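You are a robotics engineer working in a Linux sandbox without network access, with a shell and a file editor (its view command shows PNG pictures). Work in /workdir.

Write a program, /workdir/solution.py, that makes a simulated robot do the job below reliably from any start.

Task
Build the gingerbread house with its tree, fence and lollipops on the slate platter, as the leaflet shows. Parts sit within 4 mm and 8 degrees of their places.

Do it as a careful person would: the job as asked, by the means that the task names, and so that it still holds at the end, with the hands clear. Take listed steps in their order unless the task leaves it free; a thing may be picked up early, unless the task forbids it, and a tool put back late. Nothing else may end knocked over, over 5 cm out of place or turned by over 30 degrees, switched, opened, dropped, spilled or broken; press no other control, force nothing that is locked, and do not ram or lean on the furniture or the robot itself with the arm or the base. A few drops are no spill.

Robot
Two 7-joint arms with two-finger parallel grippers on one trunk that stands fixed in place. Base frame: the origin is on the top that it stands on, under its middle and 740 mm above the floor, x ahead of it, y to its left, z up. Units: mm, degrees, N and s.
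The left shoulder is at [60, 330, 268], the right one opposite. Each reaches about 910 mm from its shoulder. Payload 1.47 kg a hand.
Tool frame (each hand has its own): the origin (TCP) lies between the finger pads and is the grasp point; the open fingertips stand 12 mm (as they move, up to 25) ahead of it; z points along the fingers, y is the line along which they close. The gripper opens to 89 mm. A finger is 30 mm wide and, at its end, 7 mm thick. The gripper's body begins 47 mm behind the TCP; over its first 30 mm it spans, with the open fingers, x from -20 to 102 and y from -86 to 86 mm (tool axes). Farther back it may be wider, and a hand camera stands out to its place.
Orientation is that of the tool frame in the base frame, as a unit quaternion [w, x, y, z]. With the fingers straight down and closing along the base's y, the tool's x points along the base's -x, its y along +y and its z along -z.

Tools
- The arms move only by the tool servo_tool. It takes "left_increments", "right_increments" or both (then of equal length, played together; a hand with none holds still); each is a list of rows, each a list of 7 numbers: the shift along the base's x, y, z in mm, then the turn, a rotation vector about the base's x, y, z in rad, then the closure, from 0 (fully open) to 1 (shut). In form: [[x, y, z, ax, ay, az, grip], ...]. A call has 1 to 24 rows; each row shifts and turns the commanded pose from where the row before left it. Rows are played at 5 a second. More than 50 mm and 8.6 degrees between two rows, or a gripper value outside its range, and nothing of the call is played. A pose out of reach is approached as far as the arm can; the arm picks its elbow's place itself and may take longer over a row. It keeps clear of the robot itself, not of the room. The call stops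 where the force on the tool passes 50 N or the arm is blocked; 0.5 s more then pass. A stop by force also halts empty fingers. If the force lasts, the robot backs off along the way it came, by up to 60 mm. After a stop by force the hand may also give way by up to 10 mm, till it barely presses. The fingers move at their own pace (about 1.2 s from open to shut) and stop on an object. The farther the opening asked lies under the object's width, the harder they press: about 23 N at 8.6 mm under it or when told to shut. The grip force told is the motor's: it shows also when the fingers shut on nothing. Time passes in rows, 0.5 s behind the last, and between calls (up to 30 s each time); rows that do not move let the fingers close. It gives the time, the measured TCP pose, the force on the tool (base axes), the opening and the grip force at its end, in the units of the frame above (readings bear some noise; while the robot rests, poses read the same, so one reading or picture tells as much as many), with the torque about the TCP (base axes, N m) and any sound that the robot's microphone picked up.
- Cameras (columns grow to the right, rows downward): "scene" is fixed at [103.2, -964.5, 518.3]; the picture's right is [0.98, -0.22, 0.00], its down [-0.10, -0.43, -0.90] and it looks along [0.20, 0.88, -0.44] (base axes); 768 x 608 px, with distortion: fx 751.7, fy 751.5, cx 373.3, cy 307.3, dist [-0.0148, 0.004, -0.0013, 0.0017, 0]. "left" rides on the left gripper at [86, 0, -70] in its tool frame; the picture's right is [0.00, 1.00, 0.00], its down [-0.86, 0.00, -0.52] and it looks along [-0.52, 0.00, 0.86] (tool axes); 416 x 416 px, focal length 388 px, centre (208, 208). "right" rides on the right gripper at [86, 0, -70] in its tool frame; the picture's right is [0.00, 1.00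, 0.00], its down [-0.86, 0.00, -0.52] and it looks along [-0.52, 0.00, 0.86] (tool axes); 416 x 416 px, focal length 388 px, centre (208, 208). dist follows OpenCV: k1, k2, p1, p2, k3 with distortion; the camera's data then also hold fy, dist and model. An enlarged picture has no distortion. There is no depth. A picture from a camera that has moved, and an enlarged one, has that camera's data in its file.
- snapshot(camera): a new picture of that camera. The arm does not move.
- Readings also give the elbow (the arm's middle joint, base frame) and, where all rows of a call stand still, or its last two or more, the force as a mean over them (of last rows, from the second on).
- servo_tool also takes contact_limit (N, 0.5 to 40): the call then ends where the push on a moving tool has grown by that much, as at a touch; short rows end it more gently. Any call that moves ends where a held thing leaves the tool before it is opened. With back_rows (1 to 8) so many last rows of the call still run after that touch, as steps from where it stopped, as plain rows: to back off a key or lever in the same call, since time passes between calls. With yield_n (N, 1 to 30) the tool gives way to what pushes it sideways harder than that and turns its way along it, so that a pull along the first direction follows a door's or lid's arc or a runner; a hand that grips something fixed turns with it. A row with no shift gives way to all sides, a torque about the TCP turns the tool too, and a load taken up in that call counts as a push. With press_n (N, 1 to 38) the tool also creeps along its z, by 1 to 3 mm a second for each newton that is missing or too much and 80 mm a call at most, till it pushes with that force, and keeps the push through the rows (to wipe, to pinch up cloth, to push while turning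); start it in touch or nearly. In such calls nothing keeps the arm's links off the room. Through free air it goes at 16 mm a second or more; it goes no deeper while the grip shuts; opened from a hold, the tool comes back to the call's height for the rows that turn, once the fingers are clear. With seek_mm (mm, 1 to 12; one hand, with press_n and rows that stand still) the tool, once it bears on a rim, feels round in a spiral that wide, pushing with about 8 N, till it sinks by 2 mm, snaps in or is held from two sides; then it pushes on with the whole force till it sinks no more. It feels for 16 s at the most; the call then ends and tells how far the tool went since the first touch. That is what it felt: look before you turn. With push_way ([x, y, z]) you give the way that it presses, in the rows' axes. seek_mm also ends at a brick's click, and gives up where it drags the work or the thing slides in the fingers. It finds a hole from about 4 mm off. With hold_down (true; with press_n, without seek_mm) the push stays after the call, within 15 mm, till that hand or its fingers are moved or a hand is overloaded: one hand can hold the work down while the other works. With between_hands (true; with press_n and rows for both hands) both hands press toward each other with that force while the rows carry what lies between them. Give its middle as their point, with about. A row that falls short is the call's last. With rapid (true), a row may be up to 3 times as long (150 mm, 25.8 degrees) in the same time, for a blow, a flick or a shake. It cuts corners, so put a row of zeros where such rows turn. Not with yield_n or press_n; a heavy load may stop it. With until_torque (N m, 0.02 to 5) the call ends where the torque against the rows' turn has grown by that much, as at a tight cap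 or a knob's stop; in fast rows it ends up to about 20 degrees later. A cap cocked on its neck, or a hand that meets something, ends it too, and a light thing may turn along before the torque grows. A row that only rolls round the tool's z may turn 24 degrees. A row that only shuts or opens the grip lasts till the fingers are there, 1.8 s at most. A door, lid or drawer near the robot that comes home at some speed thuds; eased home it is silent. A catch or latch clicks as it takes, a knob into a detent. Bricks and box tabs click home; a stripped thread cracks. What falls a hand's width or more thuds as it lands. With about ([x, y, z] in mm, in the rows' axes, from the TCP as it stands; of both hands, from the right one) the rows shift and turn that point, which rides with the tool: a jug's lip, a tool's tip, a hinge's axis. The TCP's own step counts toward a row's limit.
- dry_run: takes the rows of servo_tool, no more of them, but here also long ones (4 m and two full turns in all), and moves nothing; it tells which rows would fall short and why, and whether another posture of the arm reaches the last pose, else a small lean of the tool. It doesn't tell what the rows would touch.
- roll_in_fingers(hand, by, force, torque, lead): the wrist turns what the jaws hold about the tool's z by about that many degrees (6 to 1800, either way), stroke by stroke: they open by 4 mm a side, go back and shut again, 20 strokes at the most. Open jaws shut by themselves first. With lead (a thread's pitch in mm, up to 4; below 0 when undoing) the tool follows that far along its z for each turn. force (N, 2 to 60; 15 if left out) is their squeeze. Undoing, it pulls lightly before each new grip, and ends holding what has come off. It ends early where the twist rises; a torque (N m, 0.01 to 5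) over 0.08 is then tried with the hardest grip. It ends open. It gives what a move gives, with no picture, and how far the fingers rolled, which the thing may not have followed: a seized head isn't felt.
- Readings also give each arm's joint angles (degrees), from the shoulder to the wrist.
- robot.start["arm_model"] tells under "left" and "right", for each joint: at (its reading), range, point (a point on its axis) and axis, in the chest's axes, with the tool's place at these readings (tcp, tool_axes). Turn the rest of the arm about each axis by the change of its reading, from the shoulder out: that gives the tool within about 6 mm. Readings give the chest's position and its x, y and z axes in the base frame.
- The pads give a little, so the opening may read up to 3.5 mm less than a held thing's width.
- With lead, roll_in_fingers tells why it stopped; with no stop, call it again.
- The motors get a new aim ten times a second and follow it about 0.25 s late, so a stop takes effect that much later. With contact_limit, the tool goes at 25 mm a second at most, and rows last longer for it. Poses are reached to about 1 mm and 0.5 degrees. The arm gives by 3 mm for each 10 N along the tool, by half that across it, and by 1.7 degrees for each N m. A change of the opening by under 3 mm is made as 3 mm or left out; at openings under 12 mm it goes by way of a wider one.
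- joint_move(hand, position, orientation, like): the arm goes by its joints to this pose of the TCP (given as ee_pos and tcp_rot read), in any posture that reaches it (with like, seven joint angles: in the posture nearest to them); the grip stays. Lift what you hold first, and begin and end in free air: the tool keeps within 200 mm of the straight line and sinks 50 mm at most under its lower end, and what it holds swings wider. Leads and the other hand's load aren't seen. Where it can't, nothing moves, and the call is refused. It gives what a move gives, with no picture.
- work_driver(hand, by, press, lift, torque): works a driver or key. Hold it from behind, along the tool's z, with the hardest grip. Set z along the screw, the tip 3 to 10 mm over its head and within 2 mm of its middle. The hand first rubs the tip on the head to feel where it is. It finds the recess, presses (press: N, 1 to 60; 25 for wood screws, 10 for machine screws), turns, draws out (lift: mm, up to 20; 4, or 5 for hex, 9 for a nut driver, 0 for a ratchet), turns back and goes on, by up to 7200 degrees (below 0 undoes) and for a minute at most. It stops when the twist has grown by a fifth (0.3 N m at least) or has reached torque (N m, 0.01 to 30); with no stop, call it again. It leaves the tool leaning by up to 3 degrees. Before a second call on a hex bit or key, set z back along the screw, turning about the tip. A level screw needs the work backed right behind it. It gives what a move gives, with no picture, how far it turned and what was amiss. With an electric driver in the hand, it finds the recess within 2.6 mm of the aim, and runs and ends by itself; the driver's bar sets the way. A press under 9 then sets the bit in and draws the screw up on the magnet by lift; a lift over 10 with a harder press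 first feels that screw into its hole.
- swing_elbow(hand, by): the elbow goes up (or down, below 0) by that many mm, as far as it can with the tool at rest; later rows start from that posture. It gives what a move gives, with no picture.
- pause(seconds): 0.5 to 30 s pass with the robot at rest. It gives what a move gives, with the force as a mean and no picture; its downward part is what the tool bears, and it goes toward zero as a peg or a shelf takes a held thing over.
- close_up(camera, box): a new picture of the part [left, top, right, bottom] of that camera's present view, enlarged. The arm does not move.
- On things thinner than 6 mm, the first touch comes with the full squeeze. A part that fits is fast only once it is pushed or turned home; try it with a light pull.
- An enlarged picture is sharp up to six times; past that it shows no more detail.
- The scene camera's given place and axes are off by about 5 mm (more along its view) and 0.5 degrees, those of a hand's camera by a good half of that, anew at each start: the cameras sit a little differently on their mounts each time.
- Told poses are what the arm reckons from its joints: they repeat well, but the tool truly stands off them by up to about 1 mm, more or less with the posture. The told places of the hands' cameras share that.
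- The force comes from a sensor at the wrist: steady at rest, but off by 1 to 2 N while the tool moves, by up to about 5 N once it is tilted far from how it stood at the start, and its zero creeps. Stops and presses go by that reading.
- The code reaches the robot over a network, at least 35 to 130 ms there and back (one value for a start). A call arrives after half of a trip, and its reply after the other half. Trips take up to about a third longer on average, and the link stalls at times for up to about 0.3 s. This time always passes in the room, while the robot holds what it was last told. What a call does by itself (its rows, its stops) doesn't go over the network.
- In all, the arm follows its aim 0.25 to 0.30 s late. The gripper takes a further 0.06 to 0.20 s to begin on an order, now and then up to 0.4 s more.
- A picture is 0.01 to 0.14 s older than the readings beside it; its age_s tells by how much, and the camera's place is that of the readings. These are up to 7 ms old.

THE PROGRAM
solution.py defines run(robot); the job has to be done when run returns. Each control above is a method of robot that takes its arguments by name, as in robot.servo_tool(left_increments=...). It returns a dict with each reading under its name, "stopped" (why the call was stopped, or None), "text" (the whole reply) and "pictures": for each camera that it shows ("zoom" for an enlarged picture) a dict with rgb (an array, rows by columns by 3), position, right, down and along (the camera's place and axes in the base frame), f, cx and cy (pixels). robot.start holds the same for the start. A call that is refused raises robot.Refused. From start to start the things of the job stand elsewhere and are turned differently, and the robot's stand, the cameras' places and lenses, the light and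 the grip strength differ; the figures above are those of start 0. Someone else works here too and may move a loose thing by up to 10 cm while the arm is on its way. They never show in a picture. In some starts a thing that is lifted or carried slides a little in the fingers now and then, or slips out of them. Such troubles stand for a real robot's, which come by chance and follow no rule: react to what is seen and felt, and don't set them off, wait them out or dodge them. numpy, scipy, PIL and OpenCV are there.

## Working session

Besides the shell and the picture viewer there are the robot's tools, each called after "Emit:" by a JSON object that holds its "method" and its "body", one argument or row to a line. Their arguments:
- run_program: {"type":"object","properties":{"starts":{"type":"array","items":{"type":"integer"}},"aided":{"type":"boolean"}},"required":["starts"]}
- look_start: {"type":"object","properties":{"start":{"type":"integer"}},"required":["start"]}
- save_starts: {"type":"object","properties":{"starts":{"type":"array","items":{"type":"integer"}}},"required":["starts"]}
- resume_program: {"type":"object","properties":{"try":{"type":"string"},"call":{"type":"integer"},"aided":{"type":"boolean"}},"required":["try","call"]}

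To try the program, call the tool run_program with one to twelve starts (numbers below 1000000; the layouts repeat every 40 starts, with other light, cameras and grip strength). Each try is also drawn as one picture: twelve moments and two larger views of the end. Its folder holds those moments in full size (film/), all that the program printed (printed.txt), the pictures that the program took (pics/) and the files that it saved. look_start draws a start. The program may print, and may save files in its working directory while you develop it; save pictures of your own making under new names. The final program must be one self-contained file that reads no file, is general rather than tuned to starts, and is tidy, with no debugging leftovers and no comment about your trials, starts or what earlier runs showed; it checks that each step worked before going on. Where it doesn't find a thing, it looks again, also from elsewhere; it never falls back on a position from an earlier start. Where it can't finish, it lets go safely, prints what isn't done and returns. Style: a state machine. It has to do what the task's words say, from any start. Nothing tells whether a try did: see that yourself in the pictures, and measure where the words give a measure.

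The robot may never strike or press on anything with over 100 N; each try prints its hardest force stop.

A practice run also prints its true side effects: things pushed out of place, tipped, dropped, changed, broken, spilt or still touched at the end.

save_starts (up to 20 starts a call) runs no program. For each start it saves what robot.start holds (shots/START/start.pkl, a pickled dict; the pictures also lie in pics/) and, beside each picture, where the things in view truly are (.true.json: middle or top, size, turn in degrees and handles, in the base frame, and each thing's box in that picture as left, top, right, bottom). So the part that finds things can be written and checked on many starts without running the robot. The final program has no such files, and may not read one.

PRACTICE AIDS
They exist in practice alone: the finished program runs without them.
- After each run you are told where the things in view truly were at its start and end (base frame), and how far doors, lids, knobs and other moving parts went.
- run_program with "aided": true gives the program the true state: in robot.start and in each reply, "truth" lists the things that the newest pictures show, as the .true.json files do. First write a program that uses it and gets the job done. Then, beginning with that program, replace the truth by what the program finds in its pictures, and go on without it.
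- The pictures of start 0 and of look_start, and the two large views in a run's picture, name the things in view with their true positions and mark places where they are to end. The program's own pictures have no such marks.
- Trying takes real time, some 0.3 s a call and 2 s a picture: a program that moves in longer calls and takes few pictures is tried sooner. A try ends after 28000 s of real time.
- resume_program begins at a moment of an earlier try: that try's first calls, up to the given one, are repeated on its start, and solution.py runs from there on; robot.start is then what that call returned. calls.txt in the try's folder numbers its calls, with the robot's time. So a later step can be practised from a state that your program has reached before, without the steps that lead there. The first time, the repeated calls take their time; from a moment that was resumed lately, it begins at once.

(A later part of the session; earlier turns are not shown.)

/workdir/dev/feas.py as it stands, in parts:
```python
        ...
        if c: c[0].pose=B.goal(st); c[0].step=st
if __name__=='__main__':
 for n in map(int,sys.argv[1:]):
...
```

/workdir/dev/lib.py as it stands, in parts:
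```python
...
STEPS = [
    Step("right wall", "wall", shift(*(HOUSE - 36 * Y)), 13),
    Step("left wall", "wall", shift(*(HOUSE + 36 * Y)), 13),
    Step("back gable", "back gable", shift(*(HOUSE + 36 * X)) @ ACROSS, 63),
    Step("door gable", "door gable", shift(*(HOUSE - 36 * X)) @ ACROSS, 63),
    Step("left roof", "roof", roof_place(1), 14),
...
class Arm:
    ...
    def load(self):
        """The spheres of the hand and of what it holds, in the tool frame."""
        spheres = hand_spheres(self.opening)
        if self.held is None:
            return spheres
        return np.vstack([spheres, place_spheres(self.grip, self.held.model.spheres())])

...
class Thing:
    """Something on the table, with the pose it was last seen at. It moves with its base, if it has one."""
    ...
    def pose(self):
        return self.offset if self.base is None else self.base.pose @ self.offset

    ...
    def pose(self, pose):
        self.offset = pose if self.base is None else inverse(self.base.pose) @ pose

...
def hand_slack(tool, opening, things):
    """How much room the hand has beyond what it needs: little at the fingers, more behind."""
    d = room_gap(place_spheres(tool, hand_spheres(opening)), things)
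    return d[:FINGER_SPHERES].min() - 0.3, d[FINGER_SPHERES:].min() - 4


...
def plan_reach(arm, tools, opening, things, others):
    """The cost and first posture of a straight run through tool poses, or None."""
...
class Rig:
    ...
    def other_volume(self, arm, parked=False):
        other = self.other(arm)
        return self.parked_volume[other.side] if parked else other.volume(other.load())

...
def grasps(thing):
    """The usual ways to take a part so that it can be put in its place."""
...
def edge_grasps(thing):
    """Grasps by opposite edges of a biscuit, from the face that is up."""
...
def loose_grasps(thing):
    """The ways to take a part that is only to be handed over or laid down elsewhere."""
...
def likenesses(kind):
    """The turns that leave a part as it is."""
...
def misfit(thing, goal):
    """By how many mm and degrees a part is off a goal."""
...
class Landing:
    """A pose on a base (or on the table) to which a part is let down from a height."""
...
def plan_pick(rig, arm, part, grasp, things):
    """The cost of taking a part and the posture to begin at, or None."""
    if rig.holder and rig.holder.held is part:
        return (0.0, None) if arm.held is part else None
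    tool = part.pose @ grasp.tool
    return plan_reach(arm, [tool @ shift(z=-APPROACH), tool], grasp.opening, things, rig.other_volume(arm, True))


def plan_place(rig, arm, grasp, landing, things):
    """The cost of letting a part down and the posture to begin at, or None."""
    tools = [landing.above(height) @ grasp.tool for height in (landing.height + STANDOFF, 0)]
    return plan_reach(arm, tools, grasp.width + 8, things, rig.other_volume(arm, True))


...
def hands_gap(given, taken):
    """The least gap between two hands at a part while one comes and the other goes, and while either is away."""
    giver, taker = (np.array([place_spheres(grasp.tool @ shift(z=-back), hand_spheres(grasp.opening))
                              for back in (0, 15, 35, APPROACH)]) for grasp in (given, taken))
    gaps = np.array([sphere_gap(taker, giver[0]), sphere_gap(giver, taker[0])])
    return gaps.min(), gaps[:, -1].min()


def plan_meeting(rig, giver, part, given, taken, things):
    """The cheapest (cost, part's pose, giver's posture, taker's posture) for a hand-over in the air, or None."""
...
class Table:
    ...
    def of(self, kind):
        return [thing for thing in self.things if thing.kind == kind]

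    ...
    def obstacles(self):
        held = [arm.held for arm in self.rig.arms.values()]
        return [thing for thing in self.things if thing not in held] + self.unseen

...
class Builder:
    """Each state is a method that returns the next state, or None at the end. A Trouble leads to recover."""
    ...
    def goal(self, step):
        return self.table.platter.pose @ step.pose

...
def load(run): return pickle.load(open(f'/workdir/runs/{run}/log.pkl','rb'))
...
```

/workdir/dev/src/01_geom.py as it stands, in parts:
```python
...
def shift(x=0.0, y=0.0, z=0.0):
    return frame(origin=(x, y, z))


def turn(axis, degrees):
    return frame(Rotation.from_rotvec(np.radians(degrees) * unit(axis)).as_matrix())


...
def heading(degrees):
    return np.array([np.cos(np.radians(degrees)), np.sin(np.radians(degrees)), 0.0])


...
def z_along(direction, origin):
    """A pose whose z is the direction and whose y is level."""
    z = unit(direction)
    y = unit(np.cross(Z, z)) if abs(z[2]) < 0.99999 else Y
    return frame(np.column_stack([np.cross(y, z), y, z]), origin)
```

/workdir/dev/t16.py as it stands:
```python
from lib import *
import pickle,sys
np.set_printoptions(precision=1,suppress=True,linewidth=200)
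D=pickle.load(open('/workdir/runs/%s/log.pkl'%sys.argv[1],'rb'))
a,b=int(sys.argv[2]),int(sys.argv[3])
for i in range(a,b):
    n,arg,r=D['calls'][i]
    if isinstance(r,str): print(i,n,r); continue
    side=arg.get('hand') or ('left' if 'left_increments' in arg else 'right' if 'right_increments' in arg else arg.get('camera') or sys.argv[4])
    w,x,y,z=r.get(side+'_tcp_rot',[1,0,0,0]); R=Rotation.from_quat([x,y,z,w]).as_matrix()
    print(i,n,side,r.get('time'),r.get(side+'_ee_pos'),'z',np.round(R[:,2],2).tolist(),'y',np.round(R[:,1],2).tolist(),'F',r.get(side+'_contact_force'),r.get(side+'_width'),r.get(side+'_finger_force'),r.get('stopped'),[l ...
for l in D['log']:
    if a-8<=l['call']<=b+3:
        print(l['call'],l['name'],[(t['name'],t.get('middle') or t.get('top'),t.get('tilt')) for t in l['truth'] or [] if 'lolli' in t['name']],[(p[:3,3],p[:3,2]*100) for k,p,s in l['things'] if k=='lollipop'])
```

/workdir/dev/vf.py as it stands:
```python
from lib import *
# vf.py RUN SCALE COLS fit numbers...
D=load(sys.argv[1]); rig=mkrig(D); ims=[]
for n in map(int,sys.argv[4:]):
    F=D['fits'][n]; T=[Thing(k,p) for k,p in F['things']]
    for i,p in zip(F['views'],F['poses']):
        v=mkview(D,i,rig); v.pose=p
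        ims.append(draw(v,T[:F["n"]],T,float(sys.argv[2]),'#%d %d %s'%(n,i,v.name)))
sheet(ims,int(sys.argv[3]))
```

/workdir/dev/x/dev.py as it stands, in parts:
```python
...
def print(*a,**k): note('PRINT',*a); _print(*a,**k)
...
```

```bash
cd /workdir && sed -n '/right roof: the part has left/,/left wall: no/p' runs/036_start2/notes.txt | cut -c1-170; python3 dev/t20.py 2>&1 | tail -1; cat dev/t20.py
```

```text
 242  442 PRINT right roof: the part has left the fingers
 261  482    fit#29 [64, 65, 66, 67] P m0.88/2188 [0.5 0.7] 
 261  482    fit#30 [64, 65, 66, 67] wall ra m0.94/174 [-1.1  0.3 -0. ] [-0.   0.  -0.1] 
 261  482    fit#31 [64, 65, 66, 67] garden  m0.70/369 [-0.4 -0.6  0. ] [ 0.  -0.  -0.2] 
 261  482    fallen#32 roof None cpu 4
 300  564    fit#33 [74, 75, 76, 77] P m0.89/2132 [0.3 0. ] 
 300  564    fit#34 [74, 75, 76, 77] wall ra m0.93/380 [-0.6  1.1 -0.1] [-0.   0.  -0.2] 
 300  564    fit#35 [74, 75, 76, 77] garden  m0.66/197 [-0.1 -0.2  0. ] [ 0.   0.  -0.1] 
 300  564    fallen#36 roof None cpu 3
 315  608    fit#37 [78, 79, 80, 81] P m0.85/1878 [-0.4  0.4] 
 315  608    fit#38 [78, 79, 80, 81] wall ra m0.67/18 [-0.6  0.1 -0. ] [ 0.   0.  -0.1] 
 315  608    fit#39 [78, 79, 80, 81] garden  m0.77/644 [-0.3 -0.1  0. ] [ 0.  -0.  -0.1] 
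 315  608    fallen#40 roof (array([ 348.6, -202. ,   14.3]), array([ 0.,  0., -1.]), array([ 1. , -0.3,  0. ])) cpu 4
 315  608 search  cpu 32
 315  608 choose  cpu 62
 315  608 PRINT right roof: no part is in sight and in reach
 332  679    fit#41 [82, 83, 84, 85] P m0.92/2082 [ 0.  -0.2] 
 332  679    fit#42 [82, 83, 84, 85] wall ra m0.97/176 [-1.   0.4 -0. ] [-0.   0.  -0.1] 
 332  679    fit#43 [82, 83, 84, 85] garden  m0.92/273 [-0.3 -0.4  0. ] [ 0.   0.  -0.2] 
 332  679 PRINT left wall: no part is in sight and in reach
IndexError: list index out of range
from lib import *
D=load(sys.argv[1]); rig=mkrig(D); ims=[]
for i in map(int,sys.argv[3:]):
    v=mkview(D,i,rig); ims.append(draw(v,[],[],1,'%d %s %s'%(i,v.arm.side,v.name)))
sheet(ims,int(sys.argv[2]))
```

```bash
cd /workdir/dev && cat > t31.py <<'E'
from lib import *
import lib,time
def from_log(run,i):
    D=load(run)
    class R: start=D['start']
    B=Builder(R); l=D['log'][i]; T=B.table; T.things=[Thing(k,p) for k,p,s in l['things']]; T.unseen=[]; T.clutter=l['clutter']
    for t,(k,p,s) in zip(T.things,l['things']):
        t.step=next((x for x in STEPS if x.name==s),None)
    for a in B.rig.arms.values(): a.floor=66
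    B.step=next((x for x in STEPS if l['name'].endswith(x.name)),None)
    return B,D
if __name__=='__main__':
    np.set_printoptions(precision=2,suppress=True,linewidth=200)
    B,D=from_log('036_start2',82); T=B.table; rig=B.rig; things=T.obstacles()
    part=[t for t in T.of('roof') if not t.step][0]; print(part.pose)
    for i in (64,74,78,82,86): print(i,[(s,np.round(misfit(Thing(k,p),B.goal(next(x for x in STEPS if x.name=='left wall'))),1)) for k,p,s in D['log'][i]['things'] if k=='wall'])
    opts=loose_grasps(part); print(len(opts),len(edge_grasps(part)))
    for g in edge_grasps(part):
        tool=part.pose@g.tool
        print(round(g.cost,2),round(g.width),tool[:3,3],np.round(hand_slack(tool,g.opening,things),1),[bool(plan_pick(rig,a,part,g,things)) for a in rig.arms.values()])
E
python3 t31.py | head -90
```

```text
[[  -0.26    0.01    0.96  348.52]
 [  -0.96    0.01   -0.26 -202.08]
 [  -0.02   -1.      0.01   21.84]
 [   0.      0.      0.      1.  ]]
64 [('left wall', array([1.7, 0.4])), ('right wall', array([73.2,  0.9]))]
74 [('left wall', array([4.1, 4.8])), ('right wall', array([72.6,  0.6]))]
78 [('left wall', array([3.2, 3.8])), ('right wall', array([72.2,  0.1]))]
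82 [('left wall', array([1.9, 3. ])), ('right wall', array([71.9,  0.7]))]
86 [(None, array([3.8, 5.8])), ('right wall', array([72.2,  0.7]))]
292 150
3.48 59 [ 364.12 -144.41   37.65] [ 4.5 29.2] [True, True]
3.88 59 [ 364.06 -144.46   41.45] [ 4.7 32.8] [True, True]
4.47 59 [ 364.05 -144.48   42.65] [ 4.9 33.9] [True, True]
2.7 59 [ 362.54 -150.2    37.55] [ 4.2 29.2] [True, True]
3.1 59 [ 362.48 -150.25   41.35] [ 4.7 32.8] [True, True]
3.7 59 [ 362.46 -150.27   42.55] [ 4.9 33.9] [True, True]
2.3 59 [ 360.96 -155.99   37.44] [ 4.1 29.2] [True, True]
2.7 59 [ 360.9  -156.04   41.24] [ 4.7 32.8] [True, True]
3.3 59 [ 360.88 -156.05   42.44] [ 4.9 33.9] [True, True]
1.9 59 [ 359.37 -161.77   37.34] [ 4.7 29.2] [True, True]
2.3 59 [ 359.32 -161.82   41.14] [ 4.7 32.8] [True, True]
2.9 59 [ 359.3  -161.84   42.34] [ 4.9 33.9] [True, True]
1.5 59 [ 357.79 -167.56   37.24] [ 4.7 29.2] [True, True]
1.9 59 [ 357.74 -167.61   41.04] [ 4.7 32.8] [True, True]
2.5 59 [ 357.72 -167.63   42.24] [ 4.9 33.9] [True, True]
1.1 59 [ 356.21 -173.35   37.13] [ 4.7 29.2] [True, True]
1.5 59 [ 356.16 -173.4    40.93] [ 4.7 32.8] [True, True]
2.1 59 [ 356.14 -173.42   42.13] [ 4.9 33.9] [True, True]
0.7 59 [ 354.63 -179.13   37.03] [ 4.7 27.6] [True, True]
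1.1 59 [ 354.57 -179.19   40.83] [ 4.7 31.3] [True, True]
1.7 59 [ 354.56 -179.2    42.03] [ 4.9 32.5] [True, True]
0.3 59 [ 353.05 -184.92   36.93] [ 4.7 26.5] [True, True]
0.7 59 [ 352.99 -184.97   40.73] [ 4.7 30.1] [True, True]
1.3 59 [ 352.97 -184.99   41.93] [ 4.9 31.3] [True, True]
0.0 59 [ 351.46 -190.71   36.82] [ 4.7 26.9] [True, True]
0.4 59 [ 351.41 -190.76   40.62] [ 4.7 30.5] [True, True]
1.0 59 [ 351.39 -190.78   41.82] [ 4.9 31.7] [True, True]
0.0 59 [ 349.88 -196.49   36.72] [ 4.7 27.8] [True, True]
0.4 59 [ 349.83 -196.55   40.52] [ 4.7 31.4] [True, True]
1.0 59 [ 349.81 -196.56   41.72] [ 4.9 32.5] [True, True]
0.0 59 [ 348.3  -202.28   36.62] [ 4.7 27.4] [True, True]
0.4 59 [ 348.25 -202.33   40.42] [ 4.7 31. ] [True, True]
1.0 59 [ 348.23 -202.35   41.62] [ 4.9 32.1] [True, True]
0.0 59 [ 346.72 -208.07   36.52] [ 1.9 28.5] [True, True]
0.4 59 [ 346.66 -208.12   40.31] [ 4.7 32. ] [True, True]
1.0 59 [ 346.65 -208.14   41.51] [ 4.9 33.2] [True, True]
0.0 59 [ 345.14 -213.85   36.41] [ 0.9 29.2] [True, True]
0.4 59 [ 345.08 -213.91   40.21] [ 4.7 32.2] [True, True]
1.0 59 [ 345.07 -213.92   41.41] [ 4.9 32.6] [True, True]
0.3 59 [ 343.56 -219.64   36.31] [ 0.9 24.6] [True, True]
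0.7 59 [ 343.5  -219.69   40.11] [ 4.6 26.2] [True, True]
1.3 59 [ 343.48 -219.71   41.31] [ 4.9 26.7] [True, True]
0.7 59 [ 341.97 -225.43   36.21] [-0.1 18.7] [False, False]
1.1 59 [ 341.92 -225.48   40.01] [ 3.7 20.3] [True, True]
1.7 59 [ 341.9  -225.5    41.21] [ 4.9 20.9] [True, True]
1.1 59 [ 340.39 -231.21   36.1 ] [ 0.1 12.9] [True, True]
1.5 59 [ 340.34 -231.27   39.9 ] [ 3.8 14.6] [True, True]
2.1 59 [ 340.32 -231.28   41.1 ] [ 4.9 15.1] [True, True]
1.5 59 [ 338.81 -237.     36.  ] [0.1 7.9] [True, True]
1.9 59 [ 338.76 -237.05   39.8 ] [3.8 9.6] [True, True]
2.5 59 [ 338.74 -237.07   41.  ] [ 4.9 10.1] [True, True]
1.9 59 [ 337.23 -242.79   35.9 ] [-0.   3.4] [False, False]
2.3 59 [ 337.17 -242.84   39.7 ] [3.7 5. ] [True, True]
2.9 59 [ 337.16 -242.86   40.9 ] [4.9 5.5] [True, True]
2.3 59 [ 335.65 -248.57   35.79] [-0.1 -0.8] [False, False]
2.7 59 [ 335.59 -248.63   39.59] [3.5 0.5] [True, True]
3.3 59 [ 335.58 -248.64   40.79] [3.6 1. ] [True, True]
2.7 59 [ 334.07 -254.36   35.69] [ 0.2 -4. ] [False, False]
3.1 59 [ 334.01 -254.41   39.49] [ 3.6 -2.6] [False, False]
3.7 59 [ 333.99 -254.43   40.69] [ 3.9 -2.3] [False, False]
3.48 59 [ 332.48 -260.15   35.59] [ 0.7 -9.3] [False, False]
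3.88 59 [ 332.43 -260.2    39.39] [ 3.9 -7.6] [False, False]
4.47 59 [ 332.41 -260.22   40.59] [ 3.9 -7.1] [False, False]
3.75 63 [ 367.04 -149.4    36.81] [ 1.9 29.8] [True, True]
4.15 63 [ 366.99 -149.45   40.6 ] [ 4.6 33.3] [True, True]
4.75 63 [ 366.97 -149.47   41.8 ] [ 4.8 34.4] [True, True]
3.82 63 [ 329.99 -254.25   34.75] [ 0.2 -8.7] [False, False]
4.22 63 [ 329.93 -254.3    38.54] [ 3.5 -7.1] [False, False]
4.82 63 [ 329.91 -254.32   39.74] [ 3.6 -6.5] [False, False]
3.75 63 [ 337.54 -257.31   34.88] [-1.7  2.1] [False, False]
4.15 63 [ 337.49 -257.37   38.68] [-0.3  3.7] [False, False]
4.75 63 [ 337.47 -257.38   39.88] [0.2 4.3] [True, True]
3.82 63 [ 358.98 -148.19   36.63] [ 4.9 23. ] [True, True]
4.22 63 [ 358.92 -148.24   40.43] [ 5.  26.8] [True, True]
4.82 63 [ 358.9  -148.26   41.63] [ 5.2 28.2] [True, True]
3.47 59 [ 332.48 -260.15   35.59] [ 0.7 -9.3] [False, False]
3.87 59 [ 332.43 -260.2    39.39] [ 3.9 -7.6] [False, False]
4.47 59 [ 332.41 -260.22   40.59] [ 3.9 -7.1] [False, False]
2.7 59 [ 334.07 -254.36   35.69] [ 0.2 -4. ] [False, False]
3.1 59 [ 334.01 -254.41   39.49] [ 3.6 -2.6] [False, False]Exception ignored on flushing sys.stdout:
BrokenPipeError: [Errno 32] Broken pipe
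```

```bash
cd /workdir/dev && cat > t32.py <<'E'
from t31 import *
np.set_printoptions(precision=2,suppress=True,linewidth=200)
B,D=from_log('036_start2',82); T=B.table; rig=B.rig; things=T.obstacles()
part=[t for t in T.of('roof') if not t.step][0]; rest=[t for t in things if t is not part]
step=B.step
landings = [Landing(step.kind, B.goal(step) @ l, step.height, T.platter) for l in likenesses(step.kind)]
eg=[g for g in edge_grasps(part) if g.cost<0.01]
G=grasps(part)
for i,t in enumerate(G):
    hg=np.array([hands_gap(g,t) for g in eg])
    pl=[[bool(plan_place(rig,a,t,l,rest)) for l in landings] for a in rig.arms.values()]
    if i<30: print(i,round(t.cost,2),hg[np.argmax(hg[:,0])],pl)
t0=time.time()
for giver in rig.arms.values():
  for i in (0,3,15,18): print(giver.side,i,plan_meeting(rig,giver,part,eg[0],G[i],rest),time.time()-t0)
E
python3 t32.py
```

```text
0 0.0 [13.61 73.61] [[True, True], [True, True]]
1 1.5 [14.93 75.08] [[True, True], [True, True]]
2 1.5 [14.93 75.08] [[True, True], [True, True]]
3 2.75 [15.9  75.52] [[True, True], [True, True]]
4 2.75 [15.9  75.52] [[True, True], [True, True]]
5 0.1 [10.9  72.96] [[True, True], [True, True]]
6 1.6 [10.85 70.86] [[True, True], [True, True]]
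7 1.6 [10.85 70.86] [[True, True], [True, True]]
8 2.85 [11.03 68.31] [[True, True], [True, True]]
9 2.85 [11.03 68.31] [[True, True], [True, True]]
10 0.1 [13.36 73.55] [[True, True], [True, True]]
11 1.6 [15.93 70.73] [[True, True], [True, True]]
12 1.6 [15.93 70.73] [[True, True], [True, True]]
13 2.85 [16.03 67.51] [[True, True], [True, True]]
14 2.85 [16.03 67.51] [[True, True], [True, True]]
15 0.0 [21.92 76.12] [[True, True], [True, True]]
16 1.5 [21.57 71.68] [[True, True], [True, True]]
17 1.5 [21.57 71.68] [[True, True], [True, True]]
18 2.75 [21.64 67.75] [[True, True], [True, True]]
19 2.75 [21.64 67.75] [[True, True], [True, True]]
20 0.1 [13.36 73.55] [[True, True], [True, True]]
21 1.6 [15.93 70.73] [[True, True], [True, True]]
22 1.6 [15.93 70.73] [[True, True], [True, True]]
23 2.85 [16.03 67.51] [[True, True], [True, True]]
24 2.85 [16.03 67.51] [[True, True], [True, True]]
25 0.1 [10.9  72.96] [[True, True], [True, True]]
26 1.6 [10.85 70.86] [[True, True], [True, True]]
27 1.6 [10.85 70.86] [[True, True], [True, True]]
28 2.85 [11.03 68.31] [[True, True], [True, True]]
29 2.85 [11.03 68.31] [[True, True], [True, True]]Traceback (most recent call last):
  File "/workdir/dev/t32.py", line 15, in <module>
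    for i in (0,3,15,18): print(giver.side,i,plan_meeting(rig,giver,part,eg[0],G[i],rest),time.time()-t0)
                                             ~~~~~~~~~~~~^^^^^^^^^^^^^^^^^^^^^^^^^^^^^^^^
  File "/workdir/dev/lib.py", line 1679, in plan_meeting
    offer = plan_reach(giver, give[::-1], given.opening, things, rig.other_volume(giver, True))
  File "/workdir/dev/lib.py", line 641, in plan_reach
    count = int(np.ceil(max(gap(a, b)[0] / 25, gap(a, b)[1] / 10, 1)))
                            ~~~^^^^^^
  File "/workdir/dev/lib.py", line 63, in gap
    return np.linalg.norm(a[:3, 3] - b[:3, 3]), np.degrees(np.linalg.norm(rotation_vector(a, b)))
                                                                          ~~~~~~~~~~~~~~~^^^^^^
  File "/workdir/dev/lib.py", line 58, in rotation_vector
    return Rotation.from_matrix(end[:3, :3] @ start[:3, :3].T).as_rotvec()
           ~~~~~~~~~~~~~~~~~~~~^^^^^^^^^^^^^^^^^^^^^^^^^^^^^^^
  File "scipy/spatial/transform/_rotation.pyx", line 1143, in scipy.spatial.transform._rotation.Rotation.from_matrix
ValueError: Non-positive determinant (left-handed or null coordinate frame) in rotation matrix 0: [[0. 0. 0.]
 [0. 0. 0.]
 [0. 0. 0.]].
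```

```bash
cd /workdir/dev && cat src/01_geom.py | sed -n 1,101p; cat > t33.py <<'E'
from t31 import *
np.set_printoptions(precision=1,suppress=True,linewidth=200)
B,D=from_log('036_start2',82); T=B.table; rig=B.rig; things=T.obstacles()
part=[t for t in T.of('roof') if not t.step][0]; rest=[t for t in things if t is not part]
L,R=rig.arms['left'],rig.arms['right']
print([ (t.kind,t.pose[:3,3]) for t in things if t.kind=='leaflet'])
def cost(arm,p,z):
    best=[]
    for roll in range(0,360,45):
        tool=z_along(z,p)@turn(Z,roll)
        r=plan_reach(arm,[tool@shift(z=-70),tool],30,rest,rig.other_volume(arm,True))
        best.append(r[0] if r else 99)
    return np.array(best)
for p in [(300,0,200),(400,0,200),(400,0,280),(300,0,300),(400,-100,220),(400,-200,220)]:
  for hd in (90,120,60):
    for tilt in (0,):
      z=heading(hd)*np.cos(np.radians(tilt))-Z*np.sin(np.radians(tilt))
      print(p,hd,'R',cost(R,np.array(p,float),z),'L',cost(L,np.array(p,float),-z),flush=True)
E
python3 t33.py
```

```text
"""Builds the gingerbread house, tree, fence and lollipops on the slate platter.

Every thing has a solid model. The models are fitted to the hand cameras' pictures to learn
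where things are, and they keep the arms clear of those things. A state machine takes the
parts in the leaflet's order: find, pick, carry, line up, insert, check.
Lengths are in mm, angles in degrees, poses are 4 x 4 matrices in the base frame.
"""
import collections
import functools
import itertools

import cv2
import numpy as np
from scipy.spatial.transform import Rotation

# ----------------------------------------------------------------------------- geometry

X, Y, Z = np.eye(3)


def unit(v):
    v = np.asarray(v, float)
    return v / np.maximum(np.linalg.norm(v, axis=-1, keepdims=True), 1e-9)


def dot(a, b):
    return (a * b).sum(-1)


def frame(rotation=np.eye(3), origin=(0, 0, 0)):
    pose = np.eye(4)
    pose[:3, :3] = rotation
    pose[:3, 3] = origin
    return pose


def shift(x=0.0, y=0.0, z=0.0):
    return frame(origin=(x, y, z))


def turn(axis, degrees):
    return frame(Rotation.from_rotvec(np.radians(degrees) * unit(axis)).as_matrix())


def inverse(pose):
    return frame(pose[:3, :3].T, -pose[:3, :3].T @ pose[:3, 3])


def apply(pose, points):
    return np.asarray(points, float) @ pose[:3, :3].T + pose[:3, 3]


def moved(pose, by):
    return frame(pose[:3, :3], pose[:3, 3] + by)


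def rotation_vector(start, end):
    return Rotation.from_matrix(end[:3, :3] @ start[:3, :3].T).as_rotvec()


def gap(a, b):
    """Distance and angle between two poses."""
    return np.linalg.norm(a[:3, 3] - b[:3, 3]), np.degrees(np.linalg.norm(rotation_vector(a, b)))


def blend(start, end, share):
    rotation = Rotation.from_rotvec(share * rotation_vector(start, end)).as_matrix()
    return frame(rotation @ start[:3, :3], (1 - share) * start[:3, 3] + share * end[:3, 3])


def angle_between(a, b):
    return np.degrees(np.arccos(np.clip(dot(unit(a), unit(b)), -1, 1)))


def angle_about(axis, a, b):
    """The turn about an axis, in radians, that brings direction a nearest to b."""
    return np.arctan2(dot(axis, np.cross(a, b)), dot(a, b) - dot(axis, a) * dot(axis, b))


def spin(axis, radians):
    """Rotation matrices about one axis, one for each angle."""
    k = np.cross(np.eye(3), axis)
    a = np.asarray(radians)[..., None, None]
    return np.eye(3) + np.sin(a) * k + (1 - np.cos(a)) * (k @ k)


def heading(degrees):
    return np.array([np.cos(np.radians(degrees)), np.sin(np.radians(degrees)), 0.0])


def bearing(v):
    return np.degrees(np.arctan2(v[1], v[0]))


def z_along(direction, origin):
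    """A pose whose z is the direction and whose y is level."""
    z = unit(direction)
    y = unit(np.cross(Z, z)) if abs(z[2]) < 0.99999 else Y
    return frame(np.column_stack([np.cross(y, z), y, z]), origin)


[('leaflet', array([485.8,  26.4,   0. ]))]
(300, 0, 200) 90 R [1.1 1.1 1.1 1.2 1.5 1.1 1.1 1.1] L [1.1 1.1 1.1 1.1 1.5 1.2 1.1 1.1]
(300, 0, 200) 120 R [0.7 0.5 0.5 1.1 0.6 0.5 0.5 0.5] L [99 99 99 99 99 99 99 99]
(300, 0, 200) 60 R [99 99 99 99 99 99 99 99] L [1.4 0.5 0.5 0.5 0.6 1.1 0.5 0.5]
(400, 0, 200) 90 R [0.9 0.9 0.9 1.3 1.1 0.9 0.9 0.9] L [0.9 0.9 0.9 0.9 1.1 1.3 0.9 0.9]
(400, 0, 200) 120 R [0.5 0.5 0.5 1.9 0.5 0.5 0.5 1.3] L [2.2 1.9 1.9 1.9 3.4 1.8 1.8 2.3]
(400, 0, 200) 60 R [2.3 1.9 1.9 1.9 3.4 1.9 1.9 1.9] L [0.5 0.8 0.5 0.5 0.5 1.9 0.5 0.5]
(400, 0, 280) 90 R [ 0.9  0.9  0.9 99.   0.9  0.9  0.9  0.9] L [ 0.9  0.9  0.9  0.9  0.9 99.   0.9  0.9]
(400, 0, 280) 120 R [0.5 0.5 0.5 4.6 0.5 0.5 0.5 0.5] L [ 1.8  1.8  1.8  1.8 99.  99.   1.8  1.8]
(400, 0, 280) 60 R [ 1.8  1.8  1.8  1.9 99.   1.8  1.8  1.8] L [ 0.5  0.5  0.5  0.5  0.5 10.1  0.5  0.5]
(300, 0, 300) 90 R [ 1.  1.  1. 99.  1.  1.  1.  1.] L [ 1.  1.  1.  1.  1. 99.  1.  1.]
(300, 0, 300) 120 R [1.1 1.1 1.1 5.  1.1 1.1 1.1 1.1] L [99 99 99 99 99 99 99 99]
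(300, 0, 300) 60 R [99 99 99 99 99 99 99 99] L [ 1.2  1.2  1.2  1.2  1.2 99.   1.2  1.2]
(400, -100, 220) 90 R [1.3 1.3 1.3 2.1 1.3 1.3 1.3 1.3] L [2.4 1.1 1.1 1.1 1.2 1.7 1.1 1.1]
(400, -100, 220) 120 R [0.3 0.3 0.3 1.5 0.3 0.3 0.3 0.4] L [99.   3.2  3.2  3.2 99.   3.2  3.2  3.2]
(400, -100, 220) 60 R [ 2.1  2.1  2.1 99.   2.2  2.1  2.1  2.1] L [0.6 0.6 0.6 0.6 0.6 8.8 0.6 0.6]
(400, -200, 220) 90 R [0.4 0.4 0.4 1.1 0.5 0.4 0.4 0.4] L [1.3 1.3 1.3 1.3 1.4 1.8 1.3 1.3]
(400, -200, 220) 120 R [0.2 0.2 0.2 0.9 0.2 0.2 0.2 0.2] L [6.1 6.1 6.1 6.6 6.9 6.1 6.1 6.1]
(400, -200, 220) 60 R [0.8 0.8 0.8 1.3 0.9 0.8 0.8 0.8] L [1.  1.  1.  1.  1.  5.8 1.  1. ]
```

```bash
cd /workdir && cat runs/035_start29/printed.txt | cut -c1-200 | sort | uniq -c | sort -rn | head -5; grep -n "dry_run" dev/x/*.py | head -5; grep -rh "dry" runs/00[1-9]*/printed.txt | cut -c1-200 | head -8; cat dev/ed.py; cat dev/x/exp12.py | head -30
```

```text
      1 right hand would fall short: row 19, 20, 21, 22, 23 (row 19: the arm would meet the robot's body; short by 6.0 mm and 0.0 degrees; no clear posture reaches the last pose from here)
      1 right hand would fall short: row 15, 16, 17, 18, 19, 20, 21, 22, 23 (row 15: the arm would meet the robot's body; short by 6.0 mm and 0.0 degrees; no clear posture reaches the last pose from here)
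      1 right hand would fall short: row 14, 15, 16, 17, 18, 19, 20, 21, 22, 23 (row 14: the arm would meet the robot's body; short by 4.0 mm and 0.0 degrees; no clear posture reaches the last pose from here)
      1 right hand would fall short: row 1, 2, 3, 4, 5, 6, 7, 8, 9, 10, 11, 12, 13, 14, 15, 16, 17, 18, 19, 20, 21, 22, 23 (row 1: the arm would meet the robot's body; short by 33.0 mm and 12.0 degrees; no cl
dev/x/exp12.py:16:            try: r=robot.dry_run(right_increments=[[float(x) for x in w] for w in rows])
dev/x/exp4.py:20:            r=robot.dry_run(**{arm.side+'_increments':rows})
dev/x/exp6.py:18:        r=robot.dry_run(right_increments=[[float(x) for x in w] for w in rows])
def sub(f,a,b):
    s=open(f).read(); assert s.count(a)==1,(f,a,s.count(a)); open(f,'w').write(s.replace(a,b))
def cut(f,a,b,new):
    s=open(f).read(); i=s.index(a); j=s.index(b,i) if b else len(s); open(f,'w').write(s[:i]+new+s[j:])
import glob
G,P,A,S,R,V,F,N,L,T,M=sorted(glob.glob('/workdir/dev/src/*.py')); DEV='/workdir/dev/x/dev.py'
import re
def experiment(B):
    rig,table=B.rig,B.table; things=table.obstacles(); robot=rig.robot
    for a in rig.arms.values(): rig.park(a,things)
    arm=rig.arms['right']; rng=np.random.default_rng(0); out=[]
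    tool=shift(200,-40,160)@turn(Z,150)@POINTING_DOWN
    qs=arm.postures(tool); rig.travel(arm,qs[np.argmin(arm.awkwardness(qs))],things)
    for opening in (29,):
        rig.jaws(arm,opening)
        for k in range(260):
            az=rng.uniform(-80,50); lean=rng.uniform(0,55); 
            R=turn(Z,az+rng.uniform(-25,25))@turn(Y,lean)@turn(Z,rng.uniform(-80,80)+180)@POINTING_DOWN
            tips=shift(*(130*heading(az)+Z*rng.uniform(3,12)))@R
            t0=pinch(tips,19); d=-heading(az)*4
            rows=[[*(t0-arm.tool)[:3,3],*rotation_vector(arm.tool,t0),arm.closure]]+[[*d,0,0,0,arm.closure]]*22
            try: r=robot.dry_run(right_increments=[[float(x) for x in w] for w in rows])
            except Exception as e: continue
            out.append((t0,d,arm.opening,r['text']))
    pickle.dump(out,open('dry.pkl','wb'))
    for o in out[:4]: print(o[3][:300])
```

```bash
cd /workdir && sed -n '/def fit_held/,$p' dev/src/07_fit.py; grep -v "wall ra\|garden  m\| P m[0-9./]* \[[^]]*\] $" runs/036_start16/notes.txt | sed -n '1,/== left wall/p' | cut -c1-150;  grep -v "wall ra\|garden  m\| P m[0-9./]* \[[^]]*\] $" runs/036_start22/notes.txt | sed -n '/== fence/,/== left lol/p' | cut -c1-150
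```

```text
def fit_held(views, arm, doubts, things, trust=0.0):
    """Fits what a hand holds, which may have slid and swung between the pads. Tells whether that is sure."""
    part, pads = arm.held, arm.pads()
    axes, centre = pads[:3, :3], pads[:3, 3]
    slips = [np.eye(4), shift(z=7), shift(-7), shift(7)]
    if part.kind == "lollipop":
        doubt = Doubt((3, 1, 4), 0.01, axes, colours=["candy"])
    else:
        doubt = Doubt((3, 1, 4), (2, 5, 3), axes, centre)
        slips[1:1] = [turn(Y, -10), turn(Y, 10)]
        slips += [turn(Y, side * swing) for swing in (20, 32, 45, 60) for side in (-1, 1)]
    fit = best_fit(views, {**doubts, part: doubt}, things, part, [pads @ slip @ inverse(pads) @ part.pose for slip in slips])
    if min(fit.match.values()) < GOOD_MATCH or part.kind != "lollipop":
        return min(fit.match.values()) >= GOOD_MATCH
    ways = [axes @ turn(Y, swing)[:3, :3] @ unit(side * Y - arm.grip[:3, 2])
            for swing in range(-45, 46) for side in np.linspace(-0.06, 0.06, 7)]
    return aim_stem(views, part, np.array(ways), things, trust) > 6
  50  121 survey  cpu 53
  50  121 == right wall left cost 0.4 width 6 
  55  155    fit#1 [14] wall m0.80/224 [ 0.7 -0.7  0. ] [ 0.1 -0.3 -0. ] 
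  58  160 pick open 5.7 squeeze 4.4 cpu 0
  66  172    fit#2 [15, 16] P m0.96/669 [-0.5  0.5] | wall m0.87/312 [-0.3  0.4 -0. ] [0.1 0.2 0.2] 
  71  176    fit#3 [17, 18] P m0.95/630 [-0.1  0.1] | wall m0.90/300 [ 0.2  0.1 -0.1] [-0.1 -0.  -0.1] 
  76  182    fit#4 [19, 20] P m0.96/588 [0.1 0.1] | wall m0.92/276 [-0.2 -0.6 -0.6] [ 0.9 -1.1  0.4] 
  76  182 insert open 5.9 squeeze 5.3 misfit 3.8 1.5 cpu 0
  76  182 PRINT right wall: the part did not go home
  90  203    fit#8 [21, 22, 23] roof m0.49/90 [-0.6 -0.1 -0.3] [ 3.6 -1.9 -0.2] 
  97  218    fit#9 [24, 25] P m0.95/754 [ 1.1 -0.2] | wall m0.89/313 [ 0.6 -0.2  0.6] [-0.3 -0.  -0.1] 
 102  223    fit#10 [26, 27] P m0.93/674 [0.1 0.1] | wall m0.88/342 [-0.3  0.4 -0.3] [-0.3 -0.2 -0.2] 
 107  230    fit#11 [28, 29] P m0.97/630 [-0.1 -0.2] | wall m0.92/288 [ 0.2 -0.  -0. ] [ 0.4 -0.1  0.1] 
 107  230 insert open 5.7 squeeze 4.7 misfit 0.2 0.2 cpu 0
 113  236    fit#12 [30, 31] P m0.93/860 [-0.1 -0. ] | wall m0.93/391 [-0.1 -0.3  0.2] [ 0.1 -0.1 -0. ] 
 113  236 check  misfit 0.2 0.3 cpu 0
 113  236 == left wall right cost 1.8 width 6 
 362  624 == fence right cost 0.6 width 6 
 368  634    fit#46 [95] fence m0.89/120 [-1.2 -0.2  0. ] [0.1 0.3 0.2] 
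 371  640 pick open 6.0 squeeze 4.4 cpu 0
 381  654    fit#47 [96, 97] P m0.86/425 [ 0.  -0.8] | fence m0.79/107 [0.1 0.9 0.2] [ 0.4  0.2 -0.2] 
 386  659    fit#48 [98, 99] P m0.88/366 [-0.1  0. ] | fence m0.73/101 [ 2.5 -0.1 -1.6] [ 0.4 16.9  0.6] 
 391  665    fit#49 [100, 101] P m0.88/383 [ 0. -0.] | fence m0.62/109 [-2.8  0.3  4.4] [ -0.2 -28.   -0.3] 
 396  675    fit#50 [102, 103] P m0.88/349 [-0.1  0.4] | fence m0.70/147 [-1.2  0.1 -0.1] [-0.   3.  -0.3] 
 401  681    fit#51 [104, 105] P m0.88/341 [-0.  -0.2] | fence m0.66/143 [ 0.6 -0.1 -0.6] [ 0.1  1.6 -0.1] 
 402  685 align  cpu 11
 402  685 PRINT fence: the part does not line up with its place
 419  718    fit#55 [107, 108] P m0.87/210 [0.8 0.2] | fence m0.89/107 [ 0.6 -1.  -1.9] [-0.3  6.   0.5] 
 424  723    fit#56 [109, 110] P m0.85/153 [0. 0.] | fence m0.88/87 [-0.  -0.2 -0.2] [-0.2  0.4  0.1] 
 429  729    fit#57 [111, 112] P m0.78/157 [0.2 0.1] | fence m0.84/66 [-0.2  0.3 -0.8] [-0.2 -2.6  0.3] 
 429  729 insert open 6.0 squeeze 5.9 misfit 1.4 2.8 cpu 0
 435  736    fit#58 [113, 114] P m0.66/266 [-0.3 -0.1] | fence m0.95/165 [ 0.   0.1 -0.8] [2.1 0.1 0.5] 
 435  736 check  misfit 1.1 0.7 cpu 0
 435  736 == left lollipop right cost 1.8 width 19 
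```

```bash
cd /workdir/dev && python3 vf.py 036_start22 1 4 47 48 49 50 && python3 t16.py 036_start16 70 76 left | grep -v "^[0-9]* [a-z]* [a-z]* [a-z]* \[\]" | cut -c1-250; python3 - <<'E'
import pickle,collections
o=pickle.load(open('/workdir/runs/035_start29/dry.pkl','rb'))
print(collections.Counter(x[3][:28] for x in o))
E
```

```text
70 close_up right None None z [0.0, 0.0, 1.0] y [0.0, 1.0, 0.0] F None None None None []
71 servo_tool left 179.6 [379.9, -113.3, 74.1] z [0.0, 0.0, -1.0] y [0.05, 1.0, 0.0] F [-0.6, 0.1, -0.6] 5.7 4.6 stopped in row 12 (left hand): the force on the tool changed by as much as was asked; the commanded pose now lies on the row's line, as f
72 pause left 181.0 [380.2, -112.7, 74.2] z [0.0, -0.0, -1.0] y [0.05, 1.0, 0.0] F [-0.7, -1.0, -0.4] 5.7 5.6 None []
73 snapshot left None None z [0.0, 0.0, 1.0] y [0.0, 1.0, 0.0] F None None None None []
74 pause left 182.5 [380.2, -112.6, 74.3] z [0.0, -0.0, -1.0] y [0.05, 1.0, 0.0] F [-0.5, -1.2, 0.1] 5.9 5.3 None []
75 close_up right None None z [0.0, 0.0, 1.0] y [0.0, 1.0, 0.0] F None None None None []
Counter({'right hand would fall short:': 260})
```

View /workdir/dev/m1.png

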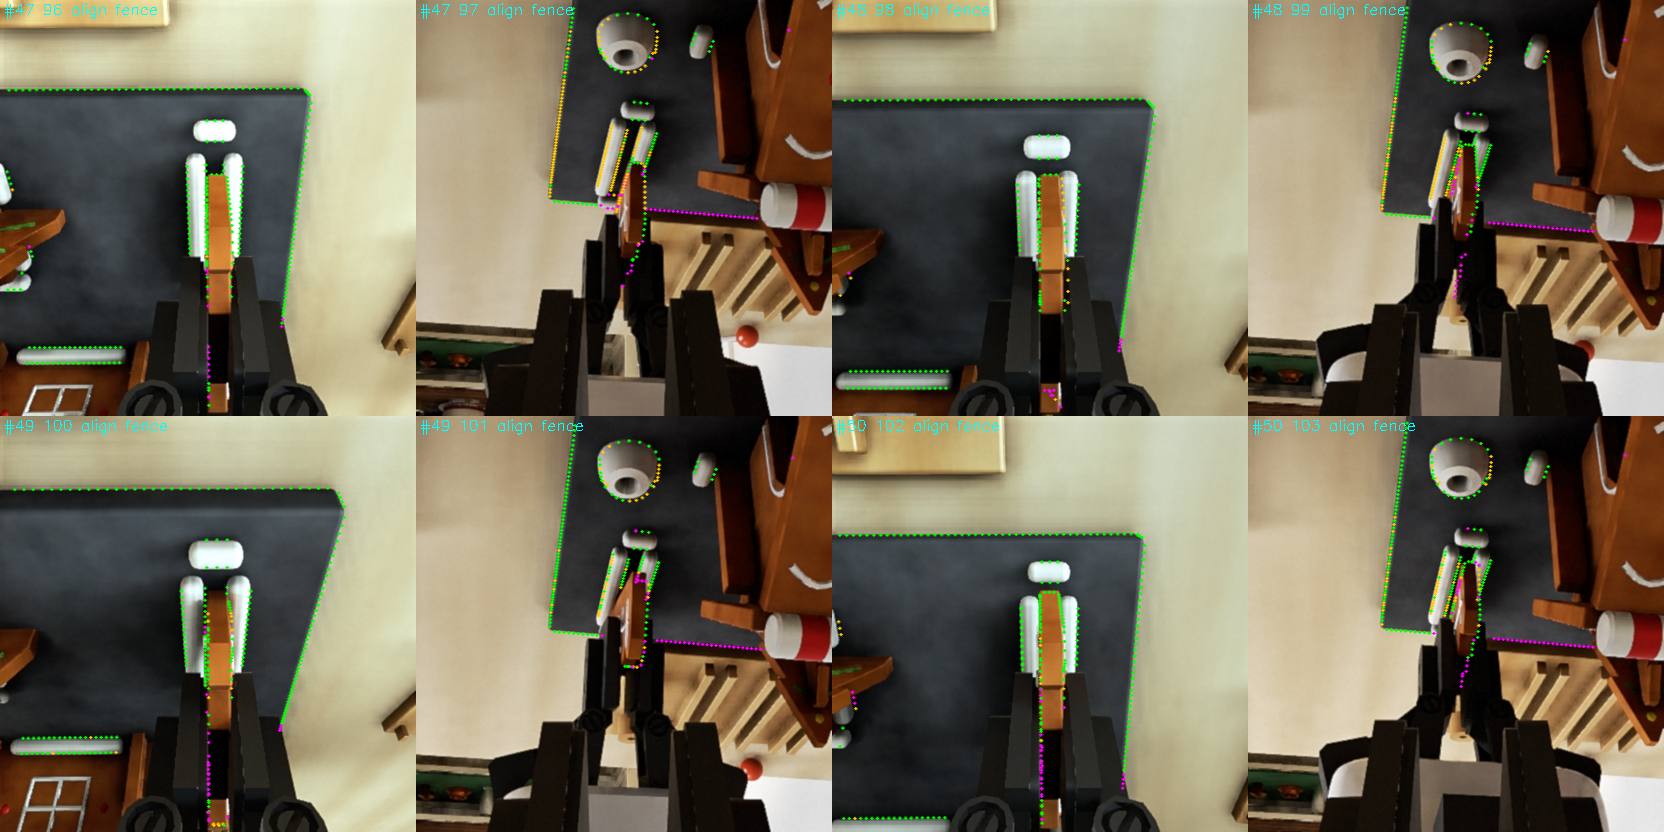

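```bash
cd /workdir/dev && sed -n '/^def plan_view/,$p' src/06_view.py;  sed -n '/^class Doubt/,/^def aim_stem/p' src/07_fit.py
```

```text
def plan_view(arm, points, options, things, others, screens):
    """The cost and posture of the (cost, tool pose) option that best shows the points past the screening spheres."""
    load, best = arm.load(), (np.inf, None)
    for cost, tool in sorted(options, key=lambda option: option[0]):
        if cost >= best[0]:
            break
        hand = place_spheres(tool, load)
        if min(room_gap(hand, things).min(), sphere_gap(hand, others), lowest(hand) - arm.floor + 32) < TRAVEL_MARGIN:
            continue
        eye = (tool @ CAMERA_MOUNT)[:3, 3]
        cost += 6 * hidden(eye, points, things, np.vstack([hand, screens])).mean()
        postures = arm.postures(tool)[::3] if cost < best[0] else []
        if len(postures):
            costs = cost + 0.3 * arm.reluctance(postures) + np.abs(postures - arm.joints).sum(1) / 600
            postures, costs = postures[np.argsort(costs)[:30]], np.sort(costs)[:30]
            free = np.flatnonzero(arm_gap(arm, postures, load, things, others) > 10)
            if len(free) and costs[free[0]] < best[0] - 0.05 and plan_route(arm, postures[free[0]], things, others):
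                best = costs[free[0]], postures[free[0]]
    return best


class Doubt:
    """How far a pose may be off, along and about axes through a centre (by default its origin).

    With colours, only the edges of these colours are to settle it.
    """

    def __init__(self, shifts, turns, axes=np.eye(3), centre=None, colours=None):
        self.axes, self.centre, self.colours = axes, centre, colours
        self.spread = np.concatenate([np.broadcast_to(shifts, 3), np.radians(np.broadcast_to(turns, 3))])

    def effect(self, points, normals, centre):
        return np.hstack([normals @ self.axes, np.cross(points - centre, normals) @ self.axes])


RESTING = Doubt((8, 8, 0.2), (0.1, 0.1, 6))
FREE = Doubt(8, 12)
ARM_PLAY = Doubt(0.6, 0.1)
NO_PLAY = Doubt(0.01, 0.01)
MOUNT_PLAY = Doubt(2.5, 0.35)
GOOD_MATCH = 0.5
SURE_MATCH = 0.7


class Fit:
    """Moves the doubted things till their outlines meet the edges in the views.

    match: for each, the share of its open outline that met an edge; seen: that outline's point count.
    With calibrate, the cameras' mounts are corrected too.
    """

    def __init__(self, views, doubts, things, reach=6.0, play=ARM_PLAY, calibrate=False):
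        self.views, self.doubts, self.play = views, doubts, play
        self.things = [*doubts, *(t for t in things if t not in doubts)]
        self.mounts = {view.arm: view.arm.correction for view in views}
        self.anchors = {thing: (thing.pose, thing.pose[:3, 3] if doubt.centre is None else doubt.centre)
                        for thing, doubt in doubts.items()}
        unknowns = {**doubts, **dict.fromkeys(views, play),
                    **dict.fromkeys(self.mounts, MOUNT_PLAY if calibrate else NO_PLAY)}
        self.slots = {key: slice(6 * i, 6 * i + 6) for i, key in enumerate(unknowns)}
        self.prior = np.concatenate([doubt.spread for doubt in unknowns.values()]) ** -2.0
        self.change = np.zeros(len(self.prior))
        self.update()
        for span in (reach, reach, 0.6 * reach, 0.4 * reach, 1.5, 1.5):
            self.improve(max(span, 1.5))
        for view in views:
            if calibrate:
                view.arm.correction, view.arm.calibrated = self.mount(view.arm), True
            view.pose = view.told @ view.arm.correction

    def mount(self, arm):
        return self.mounts[arm] @ displaced(np.eye(4), np.zeros(3), np.eye(3), self.change[self.slots[arm]])

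    def update(self):
        for thing, (pose, centre) in self.anchors.items():
            thing.pose = displaced(pose, centre, self.doubts[thing].axes, self.change[self.slots[thing]])
        for view in self.views:
            pose = view.told @ self.mount(view.arm)
            view.pose = displaced(pose, pose[:3, 3], np.eye(3), self.change[self.slots[view]])

    def improve(self, reach):
        """One round: finds the edges near the outlines and solves for the changes, robustly."""
        found = [(np.zeros((0, len(self.prior))), *np.zeros((4, 0)))]
        for view, (number, thing) in itertools.product(self.views, enumerate(self.doubts)):
            for colour in self.doubts[thing].colours or thing.model.edges:
                points, normals = open_outline(view, thing, colour, self.things)
                if len(points):
                    offsets, sureness, pixel = edge_offsets(view, colour, points, normals, reach)
                    eye, effect = view.pose[:3, 3], np.zeros((len(points), len(self.prior)))
                    effect[:, self.slots[thing]] = self.doubts[thing].effect(points, normals, self.anchors[thing][1])
                    effect[:, self.slots[view]] = -self.play.effect(points, normals, eye)
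                    effect[:, self.slots[view.arm]] = -Doubt(1, 1, view.pose[:3, :3]).effect(points, normals, eye)
                    found.append((effect, offsets, sureness, np.full(len(points), 0.35 + 0.4 * pixel),
                                  np.full(len(points), number)))
        effect, offsets, sureness, noise, owner = map(np.concatenate, zip(*found))
        step = np.zeros(len(self.prior))
        for tolerance in np.array([1.0, 0.5, 0.3, 0.2]) * reach:
            misses = (offsets - effect @ step) / np.maximum(noise, tolerance)
            weighted = effect.T * (sureness / (1 + misses ** 2) ** 2 / (2 * noise) ** 2)
            information = weighted @ effect + np.diag(self.prior)
            step = np.linalg.solve(information, weighted @ offsets - self.prior * self.change)
        self.change += step
        self.update()
        met = (sureness > 0.2) & (np.abs(offsets - effect @ step) < 1.5 * noise)
        self.seen = {thing: int((owner == i).sum()) for i, thing in enumerate(self.doubts)}
        self.match = {thing: met[owner == i].sum() / (self.seen[thing] + 3) for i, thing in enumerate(self.doubts)}
        self.poses = {thing: thing.pose for thing in self.doubts}


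def best_fit(views, doubts, things, part, guesses):
    """Fits the doubted things from several guesses at the part's pose; the best fit stays."""
    def merit(fit):
        return (fit.match[part] - 0.3) * fit.seen[part]

    before, best = {thing: thing.pose for thing in doubts}, None
    for guess in guesses:
        for thing, pose in {**before, part: guess}.items():
            thing.pose = pose
        fit = Fit(views, doubts, things)
        if best is None or merit(fit) > merit(best) + 3:
            best = fit
        if best.match[part] > SURE_MATCH:
            break
    for thing, pose in best.poses.items():
        thing.pose = pose
    return best


def stem_signs(view, points, across):
    """How much the view looks like a lollipop's stem at points: plain, with an edge on either flank."""
    _, red, yellow = shades(view.colours(points), view.arm.cast)
    flanks = []
    for side in (-1, 1):
        inner, outer = (shades(view.colours(points + side * out * across)) for out in (1.75, 2.75))
        flanks.append(ramp(np.linalg.norm((inner - outer).T * (1, 2, 2), axis=-1).T, 0.1, 0.5))
    return ramp(np.abs(red) + np.abs(yellow), 1.15, 0.85) * np.minimum(*flanks) - 0.15


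def aim_stem(views, lollipop, ways, things, trust=0.0):
```

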